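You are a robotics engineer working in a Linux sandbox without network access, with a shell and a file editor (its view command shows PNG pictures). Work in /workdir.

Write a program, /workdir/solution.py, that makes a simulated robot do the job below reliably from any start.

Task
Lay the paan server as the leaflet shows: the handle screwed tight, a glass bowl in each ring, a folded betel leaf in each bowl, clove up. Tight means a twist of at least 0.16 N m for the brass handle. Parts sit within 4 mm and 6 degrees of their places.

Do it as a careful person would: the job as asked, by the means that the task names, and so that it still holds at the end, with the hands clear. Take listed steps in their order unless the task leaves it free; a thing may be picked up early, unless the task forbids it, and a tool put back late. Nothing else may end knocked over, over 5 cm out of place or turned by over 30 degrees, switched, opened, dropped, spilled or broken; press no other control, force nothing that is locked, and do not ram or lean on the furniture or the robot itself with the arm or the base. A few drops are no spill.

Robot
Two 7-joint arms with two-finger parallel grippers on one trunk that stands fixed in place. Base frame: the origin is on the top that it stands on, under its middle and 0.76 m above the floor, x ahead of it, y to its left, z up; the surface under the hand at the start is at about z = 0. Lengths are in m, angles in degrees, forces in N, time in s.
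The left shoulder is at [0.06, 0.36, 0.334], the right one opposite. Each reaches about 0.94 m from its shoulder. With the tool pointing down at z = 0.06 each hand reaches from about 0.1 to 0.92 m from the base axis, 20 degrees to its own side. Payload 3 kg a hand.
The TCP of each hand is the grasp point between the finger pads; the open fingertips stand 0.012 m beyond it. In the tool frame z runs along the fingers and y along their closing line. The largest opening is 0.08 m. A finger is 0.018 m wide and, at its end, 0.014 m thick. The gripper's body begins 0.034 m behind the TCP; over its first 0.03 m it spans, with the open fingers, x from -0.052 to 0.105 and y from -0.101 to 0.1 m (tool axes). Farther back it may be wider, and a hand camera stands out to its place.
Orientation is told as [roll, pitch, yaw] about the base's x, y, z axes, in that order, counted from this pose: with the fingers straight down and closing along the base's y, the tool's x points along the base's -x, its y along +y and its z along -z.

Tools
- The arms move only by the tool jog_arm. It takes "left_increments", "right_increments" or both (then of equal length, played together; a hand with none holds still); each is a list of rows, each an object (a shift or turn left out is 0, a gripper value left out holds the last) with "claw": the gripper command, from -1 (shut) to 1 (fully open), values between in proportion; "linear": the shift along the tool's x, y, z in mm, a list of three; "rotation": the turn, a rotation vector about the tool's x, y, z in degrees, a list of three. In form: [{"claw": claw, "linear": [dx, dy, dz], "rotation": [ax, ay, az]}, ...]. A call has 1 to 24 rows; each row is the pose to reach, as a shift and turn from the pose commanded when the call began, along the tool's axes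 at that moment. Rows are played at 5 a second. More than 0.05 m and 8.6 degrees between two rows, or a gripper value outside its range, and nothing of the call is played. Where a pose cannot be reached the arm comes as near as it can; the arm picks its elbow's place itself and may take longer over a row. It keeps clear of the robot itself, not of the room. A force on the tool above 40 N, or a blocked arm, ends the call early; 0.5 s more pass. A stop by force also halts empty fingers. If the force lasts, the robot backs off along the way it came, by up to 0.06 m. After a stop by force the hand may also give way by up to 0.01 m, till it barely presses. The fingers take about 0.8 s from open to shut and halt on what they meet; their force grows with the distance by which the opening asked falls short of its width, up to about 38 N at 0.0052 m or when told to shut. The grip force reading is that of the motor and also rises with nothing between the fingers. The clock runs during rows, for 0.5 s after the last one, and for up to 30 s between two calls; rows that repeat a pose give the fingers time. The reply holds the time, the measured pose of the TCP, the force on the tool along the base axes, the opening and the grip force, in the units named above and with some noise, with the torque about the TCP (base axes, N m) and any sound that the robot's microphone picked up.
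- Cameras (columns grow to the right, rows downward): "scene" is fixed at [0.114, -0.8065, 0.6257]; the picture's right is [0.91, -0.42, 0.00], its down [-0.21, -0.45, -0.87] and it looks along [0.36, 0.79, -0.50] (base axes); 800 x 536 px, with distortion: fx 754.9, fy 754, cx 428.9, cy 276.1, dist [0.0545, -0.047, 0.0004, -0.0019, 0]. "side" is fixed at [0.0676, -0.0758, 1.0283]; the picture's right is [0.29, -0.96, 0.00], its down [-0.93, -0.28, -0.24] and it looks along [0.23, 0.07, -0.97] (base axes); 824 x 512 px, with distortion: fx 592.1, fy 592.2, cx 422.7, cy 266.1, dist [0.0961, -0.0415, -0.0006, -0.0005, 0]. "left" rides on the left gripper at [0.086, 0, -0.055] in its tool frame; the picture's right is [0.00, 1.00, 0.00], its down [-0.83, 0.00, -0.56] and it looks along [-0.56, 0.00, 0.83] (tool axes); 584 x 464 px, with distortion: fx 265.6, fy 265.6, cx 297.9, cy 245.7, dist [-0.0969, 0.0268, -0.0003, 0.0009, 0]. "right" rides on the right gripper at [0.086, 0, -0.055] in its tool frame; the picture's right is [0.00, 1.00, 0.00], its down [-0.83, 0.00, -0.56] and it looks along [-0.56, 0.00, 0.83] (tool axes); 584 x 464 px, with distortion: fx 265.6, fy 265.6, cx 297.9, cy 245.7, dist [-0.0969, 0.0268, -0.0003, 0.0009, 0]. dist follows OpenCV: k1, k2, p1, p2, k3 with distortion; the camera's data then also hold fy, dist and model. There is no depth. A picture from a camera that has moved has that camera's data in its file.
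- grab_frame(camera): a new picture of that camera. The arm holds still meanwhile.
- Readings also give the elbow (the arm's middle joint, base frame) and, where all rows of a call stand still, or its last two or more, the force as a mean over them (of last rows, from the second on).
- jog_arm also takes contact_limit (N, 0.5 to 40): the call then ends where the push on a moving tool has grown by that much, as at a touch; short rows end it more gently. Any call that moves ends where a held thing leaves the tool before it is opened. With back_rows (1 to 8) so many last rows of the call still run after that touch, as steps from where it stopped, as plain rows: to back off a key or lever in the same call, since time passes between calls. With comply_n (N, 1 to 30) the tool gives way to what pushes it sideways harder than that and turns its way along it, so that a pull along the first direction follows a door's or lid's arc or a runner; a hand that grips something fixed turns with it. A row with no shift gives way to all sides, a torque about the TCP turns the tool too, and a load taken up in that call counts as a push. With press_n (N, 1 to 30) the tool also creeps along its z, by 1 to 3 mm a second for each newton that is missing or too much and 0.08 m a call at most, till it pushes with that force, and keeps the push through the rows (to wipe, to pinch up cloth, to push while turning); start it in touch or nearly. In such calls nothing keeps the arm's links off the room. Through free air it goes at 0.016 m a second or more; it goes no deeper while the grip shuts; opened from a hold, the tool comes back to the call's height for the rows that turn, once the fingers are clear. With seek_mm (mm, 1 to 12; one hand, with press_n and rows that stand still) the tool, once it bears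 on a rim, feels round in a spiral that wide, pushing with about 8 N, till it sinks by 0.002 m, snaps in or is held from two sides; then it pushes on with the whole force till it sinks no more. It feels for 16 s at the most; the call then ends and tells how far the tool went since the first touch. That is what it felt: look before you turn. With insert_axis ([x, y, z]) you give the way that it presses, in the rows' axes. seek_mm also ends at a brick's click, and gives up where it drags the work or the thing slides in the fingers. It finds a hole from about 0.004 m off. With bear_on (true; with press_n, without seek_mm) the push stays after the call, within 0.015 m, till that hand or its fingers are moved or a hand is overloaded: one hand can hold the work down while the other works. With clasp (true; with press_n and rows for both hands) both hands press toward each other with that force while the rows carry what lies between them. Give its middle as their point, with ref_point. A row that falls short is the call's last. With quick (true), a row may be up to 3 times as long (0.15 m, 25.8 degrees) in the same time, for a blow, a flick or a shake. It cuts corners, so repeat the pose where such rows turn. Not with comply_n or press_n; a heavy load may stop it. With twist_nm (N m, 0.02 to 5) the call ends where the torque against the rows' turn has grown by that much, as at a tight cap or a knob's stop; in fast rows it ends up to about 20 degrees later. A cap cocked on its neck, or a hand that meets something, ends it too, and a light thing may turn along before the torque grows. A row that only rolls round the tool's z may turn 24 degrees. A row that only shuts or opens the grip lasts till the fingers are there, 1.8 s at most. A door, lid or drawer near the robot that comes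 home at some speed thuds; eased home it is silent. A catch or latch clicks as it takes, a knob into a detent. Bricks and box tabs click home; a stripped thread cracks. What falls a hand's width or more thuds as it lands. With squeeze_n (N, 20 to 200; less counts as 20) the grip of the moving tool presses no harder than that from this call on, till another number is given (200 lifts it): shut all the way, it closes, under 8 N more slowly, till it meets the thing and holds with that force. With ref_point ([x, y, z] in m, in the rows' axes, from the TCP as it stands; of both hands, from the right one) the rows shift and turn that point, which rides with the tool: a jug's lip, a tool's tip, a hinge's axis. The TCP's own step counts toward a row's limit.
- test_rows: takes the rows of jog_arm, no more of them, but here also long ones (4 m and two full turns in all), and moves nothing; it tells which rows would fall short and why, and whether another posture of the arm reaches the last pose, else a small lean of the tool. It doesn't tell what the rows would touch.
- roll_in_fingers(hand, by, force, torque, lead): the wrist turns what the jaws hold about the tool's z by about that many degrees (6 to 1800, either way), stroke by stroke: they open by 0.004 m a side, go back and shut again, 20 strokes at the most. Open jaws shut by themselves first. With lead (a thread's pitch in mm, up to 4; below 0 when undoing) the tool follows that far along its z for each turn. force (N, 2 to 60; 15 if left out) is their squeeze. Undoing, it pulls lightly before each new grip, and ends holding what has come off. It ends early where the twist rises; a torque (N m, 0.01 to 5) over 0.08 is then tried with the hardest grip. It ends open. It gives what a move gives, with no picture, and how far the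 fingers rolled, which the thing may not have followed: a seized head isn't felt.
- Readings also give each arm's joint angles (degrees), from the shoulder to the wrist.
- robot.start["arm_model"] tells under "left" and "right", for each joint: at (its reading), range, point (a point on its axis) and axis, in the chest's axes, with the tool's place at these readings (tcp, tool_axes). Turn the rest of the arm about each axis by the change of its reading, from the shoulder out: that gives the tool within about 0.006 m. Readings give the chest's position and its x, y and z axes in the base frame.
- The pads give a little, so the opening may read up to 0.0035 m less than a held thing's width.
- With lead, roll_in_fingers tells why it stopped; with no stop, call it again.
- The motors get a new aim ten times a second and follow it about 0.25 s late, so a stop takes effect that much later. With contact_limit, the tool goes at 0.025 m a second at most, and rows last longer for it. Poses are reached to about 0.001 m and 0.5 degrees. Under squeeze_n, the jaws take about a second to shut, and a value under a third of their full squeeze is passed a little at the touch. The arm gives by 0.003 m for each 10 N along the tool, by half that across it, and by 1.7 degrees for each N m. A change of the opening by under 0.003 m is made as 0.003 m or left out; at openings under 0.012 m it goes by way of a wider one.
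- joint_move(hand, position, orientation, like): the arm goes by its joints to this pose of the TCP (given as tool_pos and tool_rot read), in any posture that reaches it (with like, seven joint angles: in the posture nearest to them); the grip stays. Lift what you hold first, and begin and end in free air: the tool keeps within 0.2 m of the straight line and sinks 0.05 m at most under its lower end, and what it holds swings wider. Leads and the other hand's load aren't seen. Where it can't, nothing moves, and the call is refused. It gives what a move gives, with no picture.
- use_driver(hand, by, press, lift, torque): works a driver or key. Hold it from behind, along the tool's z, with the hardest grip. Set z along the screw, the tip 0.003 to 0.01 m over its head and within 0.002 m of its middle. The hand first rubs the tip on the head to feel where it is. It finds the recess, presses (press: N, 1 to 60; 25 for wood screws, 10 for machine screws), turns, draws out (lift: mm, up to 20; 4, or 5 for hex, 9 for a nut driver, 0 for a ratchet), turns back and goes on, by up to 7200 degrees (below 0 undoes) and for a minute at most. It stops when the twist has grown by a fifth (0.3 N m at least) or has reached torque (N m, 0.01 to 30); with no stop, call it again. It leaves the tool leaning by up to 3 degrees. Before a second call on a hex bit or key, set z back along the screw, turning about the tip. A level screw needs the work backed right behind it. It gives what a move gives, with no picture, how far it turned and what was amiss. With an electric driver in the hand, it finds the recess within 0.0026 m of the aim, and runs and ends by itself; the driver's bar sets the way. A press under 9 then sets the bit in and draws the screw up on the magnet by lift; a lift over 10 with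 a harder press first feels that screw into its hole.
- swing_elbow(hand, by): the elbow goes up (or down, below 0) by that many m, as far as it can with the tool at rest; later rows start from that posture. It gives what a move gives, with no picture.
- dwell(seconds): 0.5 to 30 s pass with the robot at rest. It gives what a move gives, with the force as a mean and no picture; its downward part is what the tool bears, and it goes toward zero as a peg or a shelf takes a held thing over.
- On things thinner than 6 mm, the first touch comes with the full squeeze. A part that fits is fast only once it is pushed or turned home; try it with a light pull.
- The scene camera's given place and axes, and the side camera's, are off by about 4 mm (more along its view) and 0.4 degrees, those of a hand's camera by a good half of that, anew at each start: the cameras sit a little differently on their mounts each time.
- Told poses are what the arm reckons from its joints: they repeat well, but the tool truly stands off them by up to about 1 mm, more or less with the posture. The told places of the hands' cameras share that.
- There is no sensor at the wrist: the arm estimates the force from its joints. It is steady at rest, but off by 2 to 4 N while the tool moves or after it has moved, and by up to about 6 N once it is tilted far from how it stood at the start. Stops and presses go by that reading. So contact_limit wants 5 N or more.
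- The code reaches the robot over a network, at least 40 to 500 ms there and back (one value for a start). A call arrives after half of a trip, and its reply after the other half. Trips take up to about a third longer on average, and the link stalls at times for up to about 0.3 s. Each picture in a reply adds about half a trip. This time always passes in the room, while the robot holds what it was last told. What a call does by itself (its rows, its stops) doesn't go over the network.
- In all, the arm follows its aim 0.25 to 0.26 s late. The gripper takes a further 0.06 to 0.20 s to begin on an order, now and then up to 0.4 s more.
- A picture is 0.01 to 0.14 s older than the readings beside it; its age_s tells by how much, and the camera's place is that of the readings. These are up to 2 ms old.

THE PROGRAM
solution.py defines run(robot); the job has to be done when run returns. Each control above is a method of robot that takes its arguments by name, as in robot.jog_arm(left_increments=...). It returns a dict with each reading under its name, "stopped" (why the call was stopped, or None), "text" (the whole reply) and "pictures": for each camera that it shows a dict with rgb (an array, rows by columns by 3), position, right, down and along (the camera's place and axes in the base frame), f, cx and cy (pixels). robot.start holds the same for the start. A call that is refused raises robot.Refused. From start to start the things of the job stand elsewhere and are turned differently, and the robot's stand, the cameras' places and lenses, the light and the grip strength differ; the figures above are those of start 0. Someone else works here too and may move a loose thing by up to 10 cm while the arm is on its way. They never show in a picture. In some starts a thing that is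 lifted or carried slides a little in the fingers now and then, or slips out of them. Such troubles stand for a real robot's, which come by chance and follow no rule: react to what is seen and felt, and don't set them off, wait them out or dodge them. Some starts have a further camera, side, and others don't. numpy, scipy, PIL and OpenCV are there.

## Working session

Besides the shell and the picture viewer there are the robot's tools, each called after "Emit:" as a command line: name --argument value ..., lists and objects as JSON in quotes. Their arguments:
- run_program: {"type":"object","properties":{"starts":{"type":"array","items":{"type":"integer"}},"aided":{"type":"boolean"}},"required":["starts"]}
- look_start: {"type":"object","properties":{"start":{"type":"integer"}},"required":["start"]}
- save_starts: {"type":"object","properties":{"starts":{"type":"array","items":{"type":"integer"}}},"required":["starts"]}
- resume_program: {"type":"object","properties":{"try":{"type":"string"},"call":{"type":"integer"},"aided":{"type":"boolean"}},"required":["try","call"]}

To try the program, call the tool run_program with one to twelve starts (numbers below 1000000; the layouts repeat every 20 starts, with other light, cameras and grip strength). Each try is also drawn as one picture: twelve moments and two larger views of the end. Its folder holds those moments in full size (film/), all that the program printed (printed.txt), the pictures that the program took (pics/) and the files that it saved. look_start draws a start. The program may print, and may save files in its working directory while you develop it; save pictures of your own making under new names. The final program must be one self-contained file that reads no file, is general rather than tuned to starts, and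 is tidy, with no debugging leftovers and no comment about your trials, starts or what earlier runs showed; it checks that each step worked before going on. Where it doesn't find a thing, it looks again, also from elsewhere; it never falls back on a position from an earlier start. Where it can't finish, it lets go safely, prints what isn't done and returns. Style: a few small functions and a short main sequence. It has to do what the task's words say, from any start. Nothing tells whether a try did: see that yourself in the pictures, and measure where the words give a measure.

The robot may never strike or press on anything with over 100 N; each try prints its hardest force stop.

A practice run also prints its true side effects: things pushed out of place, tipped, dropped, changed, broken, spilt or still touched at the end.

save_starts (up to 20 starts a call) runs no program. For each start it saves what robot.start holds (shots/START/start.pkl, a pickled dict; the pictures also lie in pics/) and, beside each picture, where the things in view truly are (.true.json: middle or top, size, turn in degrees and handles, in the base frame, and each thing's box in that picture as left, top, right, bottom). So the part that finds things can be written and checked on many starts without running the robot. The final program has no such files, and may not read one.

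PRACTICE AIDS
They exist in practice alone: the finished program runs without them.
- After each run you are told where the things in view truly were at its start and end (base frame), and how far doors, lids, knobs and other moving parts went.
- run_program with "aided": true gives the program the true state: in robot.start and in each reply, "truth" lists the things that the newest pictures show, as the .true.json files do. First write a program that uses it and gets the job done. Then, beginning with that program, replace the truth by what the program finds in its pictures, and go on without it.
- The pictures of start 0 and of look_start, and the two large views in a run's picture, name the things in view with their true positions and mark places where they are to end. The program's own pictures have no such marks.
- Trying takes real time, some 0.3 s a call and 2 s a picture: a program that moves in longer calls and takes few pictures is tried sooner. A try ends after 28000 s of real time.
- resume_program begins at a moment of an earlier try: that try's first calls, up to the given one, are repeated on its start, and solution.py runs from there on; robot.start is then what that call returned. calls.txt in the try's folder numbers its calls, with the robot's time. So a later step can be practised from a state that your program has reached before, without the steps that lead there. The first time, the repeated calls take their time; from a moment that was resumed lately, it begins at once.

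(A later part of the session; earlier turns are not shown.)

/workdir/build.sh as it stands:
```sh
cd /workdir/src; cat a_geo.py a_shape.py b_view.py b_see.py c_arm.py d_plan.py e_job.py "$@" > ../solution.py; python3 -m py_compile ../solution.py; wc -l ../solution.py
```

```bash
cd /workdir && ls && wc -l src/*.py && diff -r src src_038 && echo same
```

```text
__pycache__
build.sh
cal.pkl
cu.py
data.py
dent.py
dent2.py
e1.py
e2.py
e3.py
e4.py
e5.py
e6.py
e7.py
e8.py
ed.py
ex1.py
ex2.py
ex3.py
ex4.py
ex5.py
ex6.py
lg.sh
lib0.py
mont.py
off.py
pics
runs
shots
shp.py
shp2.py
sol_031.py
sol_038.py
sol_038_dev.py
solution.py
src
src_033
src_038
src_v1
start0
summ.py
summ.txt
t1.py
t10.py
t11.py
t12.py
t13.py
t14.py
t15.py
t16.py
t17.py
t18.py
t19.py
t2.py
t20.py
t21.py
t22.py
t23.py
t24.py
t25.py
t26.py
t27.py
t28.py
t29.py
t3.py
t30.py
t31.py
t32.py
t33.py
t4.py
t5.py
t6.py
t7.py
t8.py
t9.py
v
  146 src/a_geo.py
  105 src/a_shape.py
  301 src/b_see.py
   87 src/b_view.py
  166 src/c_arm.py
   47 src/collect.py
    2 src/d_bowl.py
    2 src/d_handle.py
    1 src/d_leaf.py
    1 src/d_none.py
  167 src/d_plan.py
   89 src/dev.py
  405 src/e_job.py
    3 src/res.py
   22 src/throw.py
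   58 src/x1.py
   24 src/x2.py
   19 src/x3.py
    8 src/x4.py
   28 src/x5.py
    3 src/x6.py
 1684 total
diff -r src/dev.py src_038/dev.py
20c20
<             if s.n>1400: raise SystemExit('dev call budget')
---
>             if s.n>1100: raise SystemExit('dev call budget')
diff -r src/throw.py src_038/throw.py
11c11
<             i=int(rg.uniform(0.15,0.8)*len(st));a.jog(st[:i+1])
---
>             i=int(rg.uniform(0.2,0.9)*len(st));a.jog(st[:i+1])
15c15
<                 if rg.random()<0.4 and s.table.room(a.hull(Q[1]),s.table.posts(p))>0.01:
---
>                 if s.table.room(a.hull(Q[1]),s.table.posts(p))>0.01:
```

```bash
cd /workdir && cat src/e_job.py
```

```text
# ---------------------------------------------------------------- looking and carrying

class Worker:
    """Both arms at the table; one works while the other rests."""

    def __init__(self, robot):
        self.arms = [Arm(robot, "left"), Arm(robot, "right")]
        self.table, self.arm, self.load = Table(self.arms), None, None
        self.views, self.surveys, self.tight = [], 0, False
        self.tried, self.blocked = [], []  # where parts were gone for, and tool poses that failed

    def use(self, arm):
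        """Make way for this arm; with None, both go to rest."""
        for other in sorted(self.arms, key=lambda one: -one.side * one.pose[1, 3]):
            if other is not arm and not close(other.pose, other.rest, 0.02, 10):
                self.arm = other
                self.travel(other.rest)
                other.straighten()
        self.arm = arm

    def way_to(self, goal, *onward, tries=3):
        """The corners of a clear way that the arm can follow, also onward from its end; else None."""
        routes = self.table.routes(self.arm, self.arm.pose, goal, self.load, self.load and self.load.grip)
        return next((way for way in itertools.islice(routes, tries) if self.arm.reaches(*way, *onward)), None)

    def travel(self, goal, opening=None, way=None):
        """Go over or round everything known, and come down on guard."""
        way = way or self.way_to(goal, tries=10)
        if not way:
            raise Setback(f"there is no clear way for the {self.arm.hand} hand")
        if way[:-1]:
            self.arm.move(*way[:-1], step=0.02 if self.load else 0.04, opening=opening)
        if not close(self.arm.pose, goal, 0.0005 if self.load else 0.003, 1):
            self.arm.move(goal, step=0.005, opening=opening, contact_limit=15)

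    def look_from(self, point, yaw, pitches, distance):
        """A picture of a point with the hand turned by about that yaw; None if there is no room for it."""
        posts = self.table.posts()
        options = [(aimed(point, distance + back, yaw + more, pitch), 0.1 * rank + abs(more) / 50 + 10 * back)
                   for rank, pitch in enumerate(pitches) for more in (0, 25, -25) for back in (0, 0.05)]
        costs = [extra + self.table.cost(self.arm, [pose], 0.08, posts) for pose, extra in options]
        for pose in [options[index][0] for index in np.argsort(costs)[:6] if costs[index] < np.inf]:
            if way := self.way_to(pose):
                self.travel(pose, 0.08, way)
                return self.arm.look()
        return None

    def look_at(self, point, sides, count, pitches=(20, 28, 10, 0, -10), distance=0.25):
        """So many pictures of a point, with the hand turned by about so many degrees from the arm's line."""
        yaws = bearing(point - self.arm.shoulder) + np.multiply(sides, self.arm.side)
        looks = (self.look_from(point, yaw, pitches, distance) for yaw in yaws)
        views = list(itertools.islice(filter(None, looks), count))
        if not views:
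            raise Setback(f"the {self.arm.hand} hand finds no place to look from")
        return views

    def look_closely(self, pose):
        """Pictures of a low part from two sides, by the hand that gets there more easily."""
        point = pose[:3, 3] + [0, 0, 0.015]
        self.use(min(self.arms, key=lambda arm: arm.strain(tool(point, bearing(point - arm.shoulder)))
                     - 0.3 * (arm is self.arm)))
        return self.look_at(point, (40, -50, -115, 90), 2, distance=0.22)

    def survey(self):
        """Look over the whole table, each time from other places."""
        self.views, shift = [], turn(137 * self.surveys) @ [0.03, 0, 0] * (self.surveys > 0)
        self.surveys += 1
        for arm in self.arms:
            arm.rise(SURVEY_HEIGHT)
        for arm in sorted(self.arms, key=lambda one: one is not self.arm):
            self.use(arm)
            for x, y in ((0.37, 0.22), (0.44, 0.08)):
                self.travel(tool([x, 0.03 + y * arm.side, SURVEY_HEIGHT] + shift, 0, 34), 0.08)
                self.views.append(arm.look())
            if not arm.calibrated:
                self.calibrate(self.views[-2:])
        self.table.read(self.views)

    def calibrate(self, views):
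        """Fit the camera's true place on its hand to pictures of the server from several sides."""
        self.table.find_server(views)
        views = views + self.look_at(carried(self.table.server, [0, 0, 0.025]), (70, 0, -70), 3,
                                     (10, 20, 0, 30, -10))
        found = fit(views, SERVER, self.table.server, (30, 30, 1, 0.2, 0.2, 30), calibrate=True)
        self.arm.calibrated = found.match > 0.55
        if not self.arm.calibrated:
            self.arm.mount = np.eye(4)
            raise Setback("the pictures of the server do not agree")

    def locate(self, part, views, slack, least=0.6):
        found = fit(views, part.kind.shape, part.pose, slack)
        if found.match < least:
            raise Setback(f"the {part.kind.name} is not where it was expected")
        part.pose = found.pose

    def check_server(self, views):
        sure = len(views) > 1
        found = fit(views, SERVER, self.table.server, (30, 30, 0, 0, 0, 30 * sure))
        if found.match < 0.15 or not close(found.pose, self.table.server, 0.004 if sure else 0.007, 2):
            raise Setback("the server has moved")
        if sure and found.match > 0.45:
            self.table.server = found.pose

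    def free_spots(self, part):
        """Flat places that other parts have left and that have room for this one, the nearest first."""
        needed = 0.005 + max(radius for _, radius, _ in part.kind.posts)
        spots = [frame(pose[:3, 3]) for pose in self.tried
                 if tilt(pose) < 3 and self.table.room(pose[None, :3, 3], self.table.posts()) > needed]
        return sorted(spots, key=lambda spot: apart(spot, part.pose))

    def choose(self, part, places):
        """Settle on an arm, a grip and the first place that suits. Gives the grip and the part's end pose."""
        picks = {arm: list(self.table.picks(arm, part, self.blocked)) for arm in self.arms}
        for place in places:
            plans = [plan._replace(cost=plan.cost + 0.4 * (arm is not self.arm))
                     for arm in self.arms for plan in self.table.plans(arm, part, picks[arm], place)]
            for (_, arm, pick, put, _), way in self.table.easiest(plans, part):
                self.use(arm)
                if self.way_to(raised(pick, HOVER), pick, *way, put):
                    grip = inverse(part.pose) @ pick
                    return grip, put @ inverse(grip)
        self.blocked.clear()
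        raise NoGrip(f"neither hand can get the {part.kind.name} to its place")

    def grasp(self, part, grip, views, slack):
        """Look again from just above the part, go down round it and close the fingers."""
        arm, kind = self.arm, part.kind
        self.travel(raised(part.pose @ grip, HOVER), kind.openings[0])
        view = arm.look()
        self.blocked.append(part.pose @ grip)
        if not close(fit([view], kind.shape, part.pose, slack).pose, part.pose, 0.008, 15):
            raise Setback(f"the {kind.name} has moved")
        self.locate(part, views + [view], slack, 0.4)
        self.locate(part, [view], np.minimum(slack, 0.5), 0.45)
        arm.move(raised(part.pose @ grip, 0.03), step=0.01)
        if not arm.feel(part.pose @ grip, 0.0025):
            raise Setback(f"the fingers met something beside the {kind.name}")
        self.blocked.pop()
        arm.take(kind.openings[1])

    def pick_up(self, part, grip, views, slack):
        self.grasp(part, grip, views, slack)
        self.load, part.grip, part.first_grip = part, grip, grip
        self.arm.move(raised(self.arm.pose, min(LIFT, part.lift)), step=0.006)
        self.check_load()

    def check_load(self):
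        """See how the part now sits in the fingers. Gives the picture."""
        part, view = self.load, self.arm.look()
        lifted_leaf = part.kind.shape is LEAF and part.lift >= LIFT
        if self.arm.opening < SHUT or lifted_leaf and not shows_leaf(view, view.tool @ inverse(part.grip), part.pose):
            self.load = None
            raise Setback(f"the {part.kind.name} is not in the fingers")
        if part.kind.play:
            found = find_held(view.without(self.table.server) if part.kind is HANDLES else view,
                              part.kind.shape, part.first_grip, part.kind.play)
            if found.match > 0.65:
                part.grip = inverse(found.pose) @ view.tool
        return view

    def bring(self, place):
        """Carry the load to over a place, making up for any slip in the fingers."""
        above = raised(place, self.load.lift)
        for _ in range(3):
            self.travel(above @ self.load.grip)
            view = self.check_load()
            if close(view.tool, above @ self.load.grip, 0.004, 5):
                break
        if apart(place, self.table.server) < PLATE_RADIUS:
            self.check_server([view])
        self.travel(above @ self.load.grip)

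    def let_go(self):
        part, self.load = self.load, None
        part.pose = self.arm.pose @ inverse(part.grip)
        self.arm.grip(part.kind.openings[2])

    def take_back(self):
        self.arm.rise(self.arm.pose[2, 3] + 0.015)
        self.check_load()
        self.bring(self.load.pose)

    def back_off(self):
        """Put anything still held back where it came from, else down where it is, and raise the hand."""
        if self.load:
            succeeds(self.take_back)
        if self.load:
            self.arm.feel(raised(self.arm.pose, (self.load.pose @ self.load.grip - self.arm.pose)[2, 3]))
            self.let_go()
        if self.arm:
            self.arm.rise(SURVEY_HEIGHT)


# ---------------------------------------------------------------- the steps

def set_handle_on_stud(worker, handle):
    table = worker.table
    grip, place = worker.choose(handle, [raised(table.server, THREAD_TOP)])
    arm = worker.arm
    worker.pick_up(handle, grip, worker.views, (5, 5, 3, 2, 2, 0))
    worker.bring(place)
    if not arm.feel(raised(place @ handle.grip, -0.004), 0.008):
        arm.call("jog_arm", seek_mm=5, press_n=8, insert_axis=(-arm.pose[2, :3]).tolist(), **arm.rows([arm.pose] * 3))
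    if (arm.pose @ inverse(handle.grip))[2, 3] > THREAD_TOP + 0.004:
        raise Setback("the handle does not go onto its stud")
    if tilt(handle.pose) < 20:
        table.fixtures.append((*handle.pose[:3, 3], 0.004, 0.011))  # the peg that it stood on
    worker.let_go()


def twist(arm, by, torque):
    """Turn the handle; True once it resists with that torque."""
    reply = arm.call("roll_in_fingers", hand=arm.hand, by=by, force=20, torque=torque, lead=THREAD_PITCH_MM)
    return "torque" in str(reply["stopped"])


def screw_on_handle(worker):
    table = worker.table
    if not table.all(HANDLES):
        raise Setback("the handle is not in sight")
    handle = table.all(HANDLES)[0]
    if apart(handle.pose, table.server) > 0.006 or tilt(handle.pose) > 20:
        worker.tight = False
        set_handle_on_stud(worker, handle)
    if worker.tight:
        return
    arm = worker.arm
    yaw = bearing(table.server[:3, 3] - arm.shoulder) - 45 * arm.side
    square = tool(carried(table.server, [0, 0, min(handle.pose[2, 3], THREAD_TOP) + KNOB_MIDDLE]), yaw)
    worker.travel(raised(square, HOVER), 0.05)
    worker.locate(handle, [arm.look().without(table.server)], (1, 1, 3, 1, 1, 0), 0.45)
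    if not arm.feel(square):
        raise Setback("the fingers do not get round the handle")
    if not any(twist(arm, 1800, 0.18) for _ in range(4)):
        raise Setback("the handle does not come tight")
    twist(arm, 30, 0.3)
    arm.move(raised(square, HOVER), opening=0.05)
    handle.pose, view = raised(table.server, HANDLE_SEAT), arm.look()
    worker.locate(handle, [view.without(table.server)], (0.5, 0.5, 4, 0, 0, 0), 0.45)
    if handle.pose[2, 3] > HANDLE_SEAT + 0.003:
        raise Setback("the handle is not screwed down")
    worker.tight = True
    worker.check_server([view])


def move_bowl(worker, bowl, places, views):
    """Take a bowl by its wall and set it down in one of the places."""
    grip, place = worker.choose(bowl, places)
    arm = worker.arm
    worker.pick_up(bowl, grip, views, (5, 5, 3, 3, 3, 0) if tilt(bowl.pose) > 3 else (5, 5, 3, 0.7, 0.7, 0))
    worker.bring(place)
    if not arm.feel(raised(place @ bowl.grip, -0.008), 0.015):
        raise Setback("the bowl does not go down into its place")
    worker.let_go()
    arm.move(raised(arm.pose, HOVER), step=0.01)
    bowl.pose = place
    worker.locate(bowl, [arm.look()], (3, 3, 0.5, 0, 0, 0), 0.3)


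def seat_bowl(worker, bowl, seats):
    """Put a bowl into an empty ring; where no hand can take it straight there, by way of a free spot."""
    try:
        move_bowl(worker, bowl, seats, worker.views)
    except NoGrip:
        move_bowl(worker, bowl, worker.free_spots(bowl), worker.views)
        move_bowl(worker, bowl, seats, worker.look_closely(bowl.pose))


def leaf_place(table, seat):
    """Where a leaf belongs: as near the middle of its bowl as of its ring."""
    shift = (table.at(BOWLS, seat).pose - seat)[:3, 3] * [0.5, 0.5, 0]
    return frame(shift) @ seat @ LEAF_PLACE


def inspect_leaf(worker, leaf):
    """Find out from nearby how a leaf lies. Gives the pictures."""
    views, server = worker.look_closely(leaf.pose), worker.table.server
    found = fit_leaf(views, server, carried(leaf.pose, [0, 0, LEAF_WAIST]))
    if found.match < 0.8:
        found = best_of([found, *find_leaves(views, server, leaf.pose[:2, 3], 0.04)])
    if tilt(found.pose) > 50:
        middle = carried(found.pose, [0, 0, LEAF_WAIST])
        views += worker.look_at(middle, (-150, -70, 10, 80), 4, (0, -10, 10))
        found = fit(views, LEAF, found.pose, LYING)
    if found.match < 0.6:
        raise Setback("a leaf is not where it was expected")
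    leaf.pose = with_clove(views, found.pose)
    return views


def move_leaf(worker, leaf, places, views):
    """Take a leaf and set it down in one of the places."""
    grip, place = worker.choose(leaf, places)
    arm = worker.arm
    worker.pick_up(leaf, grip, views, (5, 5, 4, 8, 8, 8) if tilt(leaf.pose) > 1 else (5, 5, 0, 0, 0, 8))
    worker.bring(place)
    if not arm.feel(place @ leaf.grip):
        raise Setback("the leaf does not go down into its place")
    worker.let_go()
    leaf.pose = flat_leaf(leaf.pose, worker.table.server)
    arm.move(raised(arm.pose, HOVER), step=0.01)


def right_leaf(worker, leaf, views):
    """Take a leaf by its sides and lay it on a free spot: clove up, or as it lies if there is no room to turn it."""
    leaf.kind, leaf.lift = AWKWARD_LEAVES, AWKWARD_LEAVES.lift
    spots = [spot @ frame(axes=turn(yaw)) for spot in worker.free_spots(leaf) for yaw in (0, 60)]
    try:
        move_leaf(worker, leaf, spots, views)
    except NoGrip:
        leaf.pose = leaf.pose @ OVERTURNED
        move_leaf(worker, leaf, spots, views)
    leaf.kind, leaf.lift = LEAVES, LEAVES.lift


def lay_leaf(worker, leaf, seats):
    """Carry a leaf by its clove into an empty bowl; one whose clove is out of reach is righted first."""
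    for _ in range(4):
        views = inspect_leaf(worker, leaf)
        try:
            return move_leaf(worker, leaf, [leaf_place(worker.table, seat) for seat in seats], views)
        except NoGrip:
            right_leaf(worker, leaf, views)
    raise Setback("a leaf does not come to lie clove up")


def fill(worker, kind, put, within):
    """Put a part of that kind into each ring that has none: the far rings first, troublesome parts last."""
    table = worker.table
    for _ in range(3):
        seats = ring_seats(table.server)
        placed = [table.at(kind, seat, within) for seat in seats]
        loose = [part for part in table.all(kind) if part not in placed]
        if all(placed):
            return
        if not loose:
            raise Setback(f"a {kind.name} is not in sight")
        part = min(loose, key=lambda one: (sum(apart(one.pose, pose) < 0.02 for pose in worker.tried) // 2,
                                           apart(one.pose, table.server) > PLATE_RADIUS + 0.04, one.pose[0, 3]))
        worker.tried.append(part.pose)
        empty = [seat for seat in seats if table.at(kind, seat, RIM_RADIUS) in (None, part)]
        put(worker, part, sorted(empty, key=lambda seat: (apart(seat, part.pose) > RIM_RADIUS,
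                                                          -abs(seat[1, 3] - part.pose[1, 3]))))


def seat_bowls(worker):
    """Fill the rings, then measure each bowl and seat it anew if it is off."""
    table = worker.table
    fill(worker, BOWLS, seat_bowl, 0.008)
    for _ in range(4):
        worker.views = worker.look_at(carried(table.server, [0, 0, 0.05]), (60, -60, 0), 2)
        worker.check_server(worker.views)
        for bowl in table.all(BOWLS):
            worker.locate(bowl, worker.views, (5, 5, 1, 0, 0, 0), 0.4)
        off = [seat for seat in ring_seats(table.server) if not table.at(BOWLS, seat, 0.003)]
        if not off:
            return
        seat_bowl(worker, min(table.all(BOWLS), key=lambda bowl: apart(bowl.pose, off[0])), off[:1])
    raise Setback("a bowl does not sit in its ring")


def check_leaf(worker, seat):
    """Measure the leaf in a bowl, and straighten it if it is off."""
    leaf = worker.table.at(LEAVES, seat)
    for _ in range(4):
        views = inspect_leaf(worker, leaf)
        worker.check_server(views)
        place = leaf_place(worker.table, min(ring_seats(worker.table.server), key=lambda one: apart(one, seat)))
        if any(close(leaf.pose, place @ frame(axes=turn(yaw)), 0.0025, 4) for yaw in LEAVES.turns):
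            return
        leaf.lift = 0.005
        move_leaf(worker, leaf, [place], views)
    raise Setback("a leaf does not stay in its place")


def lay_leaves(worker):
    fill(worker, LEAVES, lay_leaf, 0.02)
    for seat in ring_seats(worker.table.server):
        check_leaf(worker, seat)


STEPS = {"the handle screwed tight": screw_on_handle,
         "a bowl in each ring": seat_bowls,
         "a leaf in each bowl": lay_leaves}


def lay_server(worker, left):
    """Look at the table and go through the steps; each one skips what it finds done."""
    worker.survey()
    left[:] = STEPS
    for name, step in STEPS.items():
        step(worker)
        left.remove(name)


def run(robot):
    worker, left = Worker(robot), list(STEPS)
    for _ in range(14):
        if succeeds(lay_server, worker, left):
            break
        succeeds(worker.back_off)
    succeeds(worker.use, None)
    print("Not done: " + ", ".join(left) if left else "The server is laid.")
```

```bash
cd /workdir && sh build.sh && cmp solution.py sol_038.py && echo clean; cat src/c_arm.py src/d_plan.py
```

```text
1377 ../solution.py
clean


# ---------------------------------------------------------------- the arms

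class Arm:
    """One arm with its gripper and camera."""

    def __init__(self, robot, hand):
        self.robot, self.hand = robot, hand
        self.side = 1 if hand == "left" else -1
        self.shoulder = np.add(robot.start["chest position"],
                               robot.start["arm_model"][hand]["point"][0])
        self.rest = tool([0.34, 0.62 * self.side, 0.36], 20 * self.side)
        self.mount, self.calibrated = np.eye(4), False
        self.read(robot.start)

    def read(self, reply):
        roll, pitch, yaw = reply[self.hand + "_tool_rot"]
        self.pose = tool(reply[self.hand + "_tool_pos"], yaw, pitch, roll)
        self.opening = reply[self.hand + "_grip_width"]
        self.squeeze = reply[self.hand + "_grasp_force"]
        self.joints = reply[self.hand + "_joint angles"]

    def call(self, name, **arguments):
        try:
            reply = getattr(self.robot, name)(**arguments)
        except self.robot.Refused as refusal:
            raise Setback(f"{name} was refused ({refusal})") from None
        self.read(reply)
        return reply

    def look(self):
        picture = self.robot.grab_frame(camera=self.hand)["pictures"][self.hand]
        return View(picture, self)

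    def polar(self, pose):
        """Bearing, radius and height about the shoulder, and the wrist's turn from mid range."""
        offset = pose[:2, 3] - self.shoulder[:2]
        twist = wrap(bearing(pose[:, 1]) - 90 - bearing(offset) + 45 * self.side)
        return np.array([bearing(offset), np.linalg.norm(offset), pose[2, 3], twist])

    def strain(self, pose):
        """0 for a pose well within the arm's reach, 1 at its limit."""
        along = pose[:3, 2]
        flange = pose[:3, 3] - HAND_LENGTH * along - self.shoulder
        axial = flange @ along
        stretch = np.hypot(np.linalg.norm(flange - axial * along) - WRIST_OFFSET, axial)
        return max(0.0, (0.29 - stretch) / 0.06, (stretch - 0.63) / 0.07, (abs(self.polar(pose)[3]) - 125) / 30)

    def hull(self, pose):
        """Points over the hand without its fingers, the wrist and, where it hangs low, the forearm beside that."""
        along, flange = pose[:3, 2], carried(pose, [0, 0, -HAND_LENGTH])
        left = np.cross(along, self.shoulder - flange)
        left /= np.linalg.norm(left)
        wrist = flange + WRIST_OFFSET * np.cross(left, along)
        forearm = np.vstack([wrist + out * left + 0.9 * WRIST for out in (0.04, 0.075)])
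        return np.r_[carried(pose, HAND), wrist + WRIST, forearm[forearm[:, 2] < OVER_ALL]]

    def posts(self):
        """What the other hand has to keep clear of while this arm rests: its foot, column and shoulder."""
        across = turn(bearing(self.rest[:3, 3] - self.shoulder) + 90)[:, 0]
        return [(*self.shoulder[:2], 0, 0.103, 0.168), (*self.shoulder, 0.075, 0.35)] + [
            (*self.shoulder + side * out * across, 0.07, half)
            for side in (1, -1) for out, half in ((0.07, 0.08), (0.045, 0.13))]

    def path(self, poses, step=0.035, angle=7.0):
        """Short steps through the poses, round the shoulder and within the wrist's range."""
        steps = []
        for a, b in zip(poses, poses[1:]):
            first, change = self.polar(a), self.polar(b) - self.polar(a)
            swing = change[0] + change[3]
            lean = Rotation.from_matrix((turn(swing) @ a[:3, :3]).T @ b[:3, :3]).as_rotvec()
            arc = np.radians(change[0]) * (first[1] + max(change[1], 0))
            count = int(max(np.linalg.norm([arc, change[1], change[2]]) / step,
                            (abs(swing) + np.degrees(np.linalg.norm(lean))) / angle) + 0.999)
            for part in np.arange(1, count + 1) / max(count, 1):
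                around, radius, height, _ = first + part * change
                place = turn(around) @ [radius, 0, height] + self.shoulder * [1, 1, 0]
                axes = turn(part * swing) @ a[:3, :3] @ cv2.Rodrigues(part * lean)[0]
                steps.append(frame(place, axes))
        return steps

    def rows(self, poses, opening=None):
        rows, rotation = [], np.zeros(3)
        for pose in poses:
            step = inverse(self.pose) @ pose
            rotation, before = Rotation.from_matrix(step[:3, :3]).as_rotvec(degrees=True), rotation
            if np.linalg.norm(rotation - before) > 180:  # go on past half a turn
                rotation *= 1 - 360 / np.linalg.norm(rotation)
            rows.append({"linear": (1000 * step[:3, 3]).tolist(), "rotation": rotation.tolist()})
            if opening is not None:
                rows[-1]["claw"] = float(np.clip(opening / 0.04 - 1, -1, 1))
        return {self.hand + "_increments": rows}

    def reaches(self, *poses):
        steps = self.path([self.pose, *poses], 0.15, 45)
        if len(steps) > 24:
            steps = self.path([self.pose, *poses], 0.4, 100)[:24]
        try:
            return not steps or "short" not in self.robot.test_rows(**self.rows(steps))["text"]
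        except self.robot.Refused:
            return False

    def jog(self, steps, opening=None, **options):
        """Play the steps. Gives the reason if the arm did not get to their end.

        A light grip on a soft thing can pass for its loss, so that stop counts only once the fingers have shut.
        """
        for _ in range(12):
            if not steps:
                return None
            stopped = self.call("jog_arm", **self.rows(steps[:24], opening), **options)["stopped"]
            if stopped and "left the tool" in stopped and self.opening > SHUT:
                steps = steps[np.argmin([np.dot(gap(self.pose, step), [1, 0.003]) for step in steps[:24]]):]
            elif stopped or not close(self.pose, steps[:24][-1], 0.012, 5):
                return stopped or "out of reach"
            else:
                steps = steps[24:]
        return "stopped again and again"

    def move(self, *poses, step=0.035, opening=None, **options):
        """Go through the poses; not to arrive is a setback."""
        stopped = self.jog(self.path([self.pose, *poses], step) or poses[-1:], opening, **options)
        if stopped:
            raise Setback(f"the {self.hand} hand did not get there ({stopped})")
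        if not close(self.pose, poses[-1], 0.002, 1):
            self.jog(poses[-1:])

    def feel(self, pose, enough=0.004):
        """Go slowly toward a pose nearby till something is touched; True if the tool got near enough.

        The force reading drifts, so a touch that comes too early has to be felt three times.
        """
        for _ in range(3):
            stopped = self.jog(self.path([self.pose, pose], 0.004), contact_limit=6)
            if close(self.pose, pose, enough, 3) or "blocked" in str(stopped):
                break
        return close(self.pose, pose, enough, 3)

    def rise(self, height):
        """Go straight up or, where the robot itself is in the way, by a step forward."""
        low = at_least(self.pose, min(height, 0.11))
        corners = [frame([ahead, 0, 0]) @ low for ahead in (0, 0.05, 0.1)]
        ways = [[low, corner, at_least(corner, height)] for corner in corners]
        way = next((way for way in ways if self.reaches(*way)), ways[0])
        self.jog(self.path([self.pose, *way], 0.015))

    def grip(self, opening):
        self.call("jog_arm", **{self.hand + "_increments": [{"claw": opening / 0.04 - 1}]})

    def take(self, opening):
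        """Shut the fingers, or close them lightly to an opening, and anew while they don't bear on anything."""
        for attempt in range(16):
            if attempt:
                self.grip(opening + 0.004)
            self.grip(opening * (1 - 0.004 * attempt))
            self.call("dwell", seconds=0.6)
            if not opening or self.squeeze > 1.3 and self.opening < 1.08 * opening:
                return

    def straighten(self):
        """Bring the elbow of the resting arm upright again."""
        if abs(self.joints[2]) > 15:
            with contextlib.suppress(Setback):
                self.call("joint_move", hand=self.hand, position=self.rest[:3, 3].tolist(),
                          orientation=[0, 0, 20 * self.side], like=[-43, -20, 0, 140, 0, 60, -23])


# ---------------------------------------------------------------- the table and the room to move

Hold = namedtuple("Hold", "cost twist pose")
Plan = namedtuple("Plan", "cost arm pick put grip")


def cheapest(plans):
    return sorted(plans, key=lambda plan: plan.cost)


class Part:
    """A handle, bowl or leaf: where it last lay and, while it is held, the tool's pose on it."""

    def __init__(self, kind, pose):
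        self.kind, self.pose, self.lift = kind, pose, kind.lift
        self.grip = self.first_grip = None

    def posts(self, pose):
        return [(*carried(pose, [0, 0, height]), radius, half) for height, radius, half in self.kind.posts]

    def hull(self, pose):
        sag = SAG if self.kind.play else 0.0
        return np.vstack([lathe((radius, -half - sag), (radius, half), count=16) + (x, y, z)
                          for x, y, z, radius, half in self.posts(pose)])


class Table:
    """What has been seen on the table."""

    def __init__(self, arms):
        self.fixtures = [(0.03, 0, 0, 0.06, 0.12)] + [post for arm in arms for post in arm.posts()]
        self.server, self.stand, self.parts, self.cups = None, np.inf, [], []

    def read(self, views):
        """Find everything anew in pictures that together show the table from above."""
        self.find_server(views)
        if self.stand == np.inf:
            self.stand = find_stand(views, self.server)
        middle, self.parts = self.server[:2, 3], []
        handles = (pose for pose, match in [find_handle(views, middle, 0.45)] if match > 0.55)
        leaves = (pose for pose, match in find_leaves(views, self.server, middle, 0.45)
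                  if match > 0.7 or apart(pose, self.server) < PLATE_RADIUS + 0.02)
        for kind, poses in ((HANDLES, handles), (LEAVES, leaves), (BOWLS, find_bowls(views, middle))):
            new = (pose for pose in poses if pose[0, 3] < self.stand and not self.at(kind, pose))
            for pose in itertools.islice(new, 3):
                self.parts.append(Part(kind, pose))
        self.cups = [pose for pose in find_cups(views, middle)
                     if apart(pose, self.server) > PLATE_RADIUS and not self.at(BOWLS, pose, 0.04)]

    def find_server(self, views):
        found = find_server(views, (0.33, 0.03), 0.3)
        if found.match < 0.3:
            raise Setback("the server is not in sight")
        self.server = found.pose

    def all(self, kind):
        return [part for part in self.parts if part.kind is kind]

    def at(self, kind, place, within=0.03):
        """A part of that kind whose top is over that place, if there is one."""
        top = frame([0, 0, kind.posts[-1][0]])
        return next((part for part in self.all(kind) if apart(part.pose @ top, place) < within), None)

    def posts(self, *skip):
        """The things in the way, as upright cylinders: middle, radius and half height."""
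        posts = self.fixtures + [(*cup[:3, 3], CUP_RADIUS + 0.003, CUP_HEIGHT) for cup in self.cups]
        if self.server is not None:
            posts.append((*self.server[:3, 3], PLATE_RADIUS, PLATE_TOP))
            posts += [(*seat[:2, 3], 0, RING_RADIUS, RING_TOP) for seat in ring_seats(self.server)]
        for part in self.parts:
            if part not in skip:
                posts += part.posts(part.pose)
        return np.array(posts)

    def around(self, part, pose):
        """The things in the way of a hand on a part at that pose; of a bowl that it lies in, only the rim."""
        bowl = self.at(BOWLS, pose)
        rim = carried(bowl.pose, circle(RIM_RADIUS, RIM_HEIGHT, 36)) if bowl and bowl is not part else []
        return np.vstack([self.posts(part, bowl), *[(*point, 0.002, 0.002) for point in rim]])

    def room(self, points, posts):
        """The least distance of the points from the posts and from the leaning leaflet."""
        offsets = points[:, None] - posts[:, :3]
        beside = np.hypot(offsets[..., 0], offsets[..., 1]) - posts[:, 3]
        over = np.abs(offsets[..., 2]) - posts[:, 4]
        stand = np.maximum(self.stand + 0.25 * points[:, 2] - points[:, 0], points[:, 2] - 0.28)
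        return min(np.maximum(beside, over).min(), stand.min())

    def cost(self, arm, poses, opening, posts):
        """How awkward the worst of the poses is for the arm; infinite if one does not fit."""
        strain = max(arm.strain(pose) for pose in poses)
        if strain > 1:
            return np.inf
        hand = np.vstack([arm.hull(pose) for pose in poses])
        fingers = np.vstack([carried(pose, finger_points(opening)) for pose in poses])
        room = min(self.room(np.r_[hand, fingers], posts), hand[:, 2].min() - 0.01, 4 * fingers[:, 2].min())
        low = max(0.0, BOARD_TOP + 0.002 - fingers[:, 2].min())
        tight, skewed = max(0.0, 1 - room / 0.015), max(0.0, abs(poses[0][2, 1]) - 0.25)
        return np.inf if room < 0.001 else 2 * strain ** 2 + 6 * tight ** 2 + 300 * low + 20 * skewed

    def holds(self, arm, part, pose, grip):
        """The tool poses that have room for that grip on a part at that pose."""
        posts = self.around(part, pose)
        for one in (pose @ frame(axes=turn(yaw)) @ grip for yaw in part.kind.turns):
            cost = self.cost(arm, [one, raised(one, HOVER)], part.kind.openings[0], posts)
            if cost < np.inf:
                yield Hold(cost, arm.polar(one)[3], one)

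    def picks(self, arm, part, blocked):
        """Each grip that an arm can take on a part, with its holds, leaving out ones that were blocked."""
        for grip in part.kind.grips:
            holds = [hold for hold in self.holds(arm, part, part.pose, grip.pose)
                     if not any(close(hold.pose, pose, 0.006, 8) for pose in blocked)]
            if holds:
                yield grip, holds

    def plans(self, arm, part, picks, place):
        """The best ways for an arm to take a part and set it in a place."""
        plans = []
        for grip, holds in picks:
            for cost, last, put in self.holds(arm, part, place, grip.settle @ grip.pose):
                plans += cheapest(Plan(grip.cost + cost + more + (abs(first - last) + abs(first) / 3) / 250,
                                       arm, pick, put, grip.pose) for more, first, pick in holds)[:1]
        return cheapest(plans)[:20]

    def easiest(self, plans, part):
        """The plans that have a clear way, each with that way; easy ones with a low way first."""
        queue = sorted((plan.cost, index, None) for index, plan in enumerate(plans))
        while queue:
            cost, index, way = heapq.heappop(queue)
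            _, arm, pick, put, grip = plans[index]
            start, goal = raised(pick, min(LIFT, part.lift)), raised(put, part.lift)
            if way:
                yield plans[index], way
            elif way := next(self.routes(arm, start, goal, part, grip), None):
                heapq.heappush(queue, (cost + 30 * (way[0] - goal)[2, 3], index, way))

    def routes(self, arm, start, goal, load=None, grip=None):
        """Clear ways to the goal, each by its corners: low ones with a load, else above everything."""
        posts, fingers = self.posts(load), finger_points(load.kind.openings[0] if load else 0.08)

        def room(pose):
            held = [load.hull(pose @ inverse(grip))] if load else []
            return self.room(np.vstack([arm.hull(pose), carried(pose, fingers), *held]), posts)

        if close(start, goal, 0.015, 8) or load and close(start, goal, 0.025, 180) and all(
                self.room(arm.hull(pose), posts) > 0.004 for pose in arm.path([start, goal], 0.01, 5)):
            yield [goal]
        lowest = max(start[2, 3], goal[2, 3]) if load else OVER_ALL
        needed = np.clip(min(room(at_least(end, lowest)) for end in (start, goal)) - 0.003, 0.005, 0.015)
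        bends = self.bends(goal, grip) if load else ()
        ways = [(at_least, []), (backed, [])] + [(at_least, [bend]) for bend in bends]
        for height, (lifted, bend) in itertools.product(lowest + np.arange(0, 0.17, 0.02), ways):
            corners = [lifted(pose, height) for pose in (start, *bend, goal)]
            if all(room(pose) > needed and (not bend or arm.strain(pose) < 0.9)
                   for spacing in (0.07, 0.012) for pose in arm.path(corners, spacing, 400 * spacing)[::-1]):
                yield corners + [goal]

    def bends(self, goal, grip):
        """Poses from which a load can come round the server's handle to its goal."""
        end = (goal @ inverse(grip))[:3, 3]
        outward = bearing(end - self.server[:3, 3])
        for swing, radius, side, follow in itertools.product((25, 55, 90), (0.095, 0.135), (1, -1), (0, 1)):
            place = self.server[:3, 3] + turn(outward + swing * side) @ [radius, 0, end[2]]
            yield frame(place, turn(swing * side * follow)) @ frame(-end) @ goal
```

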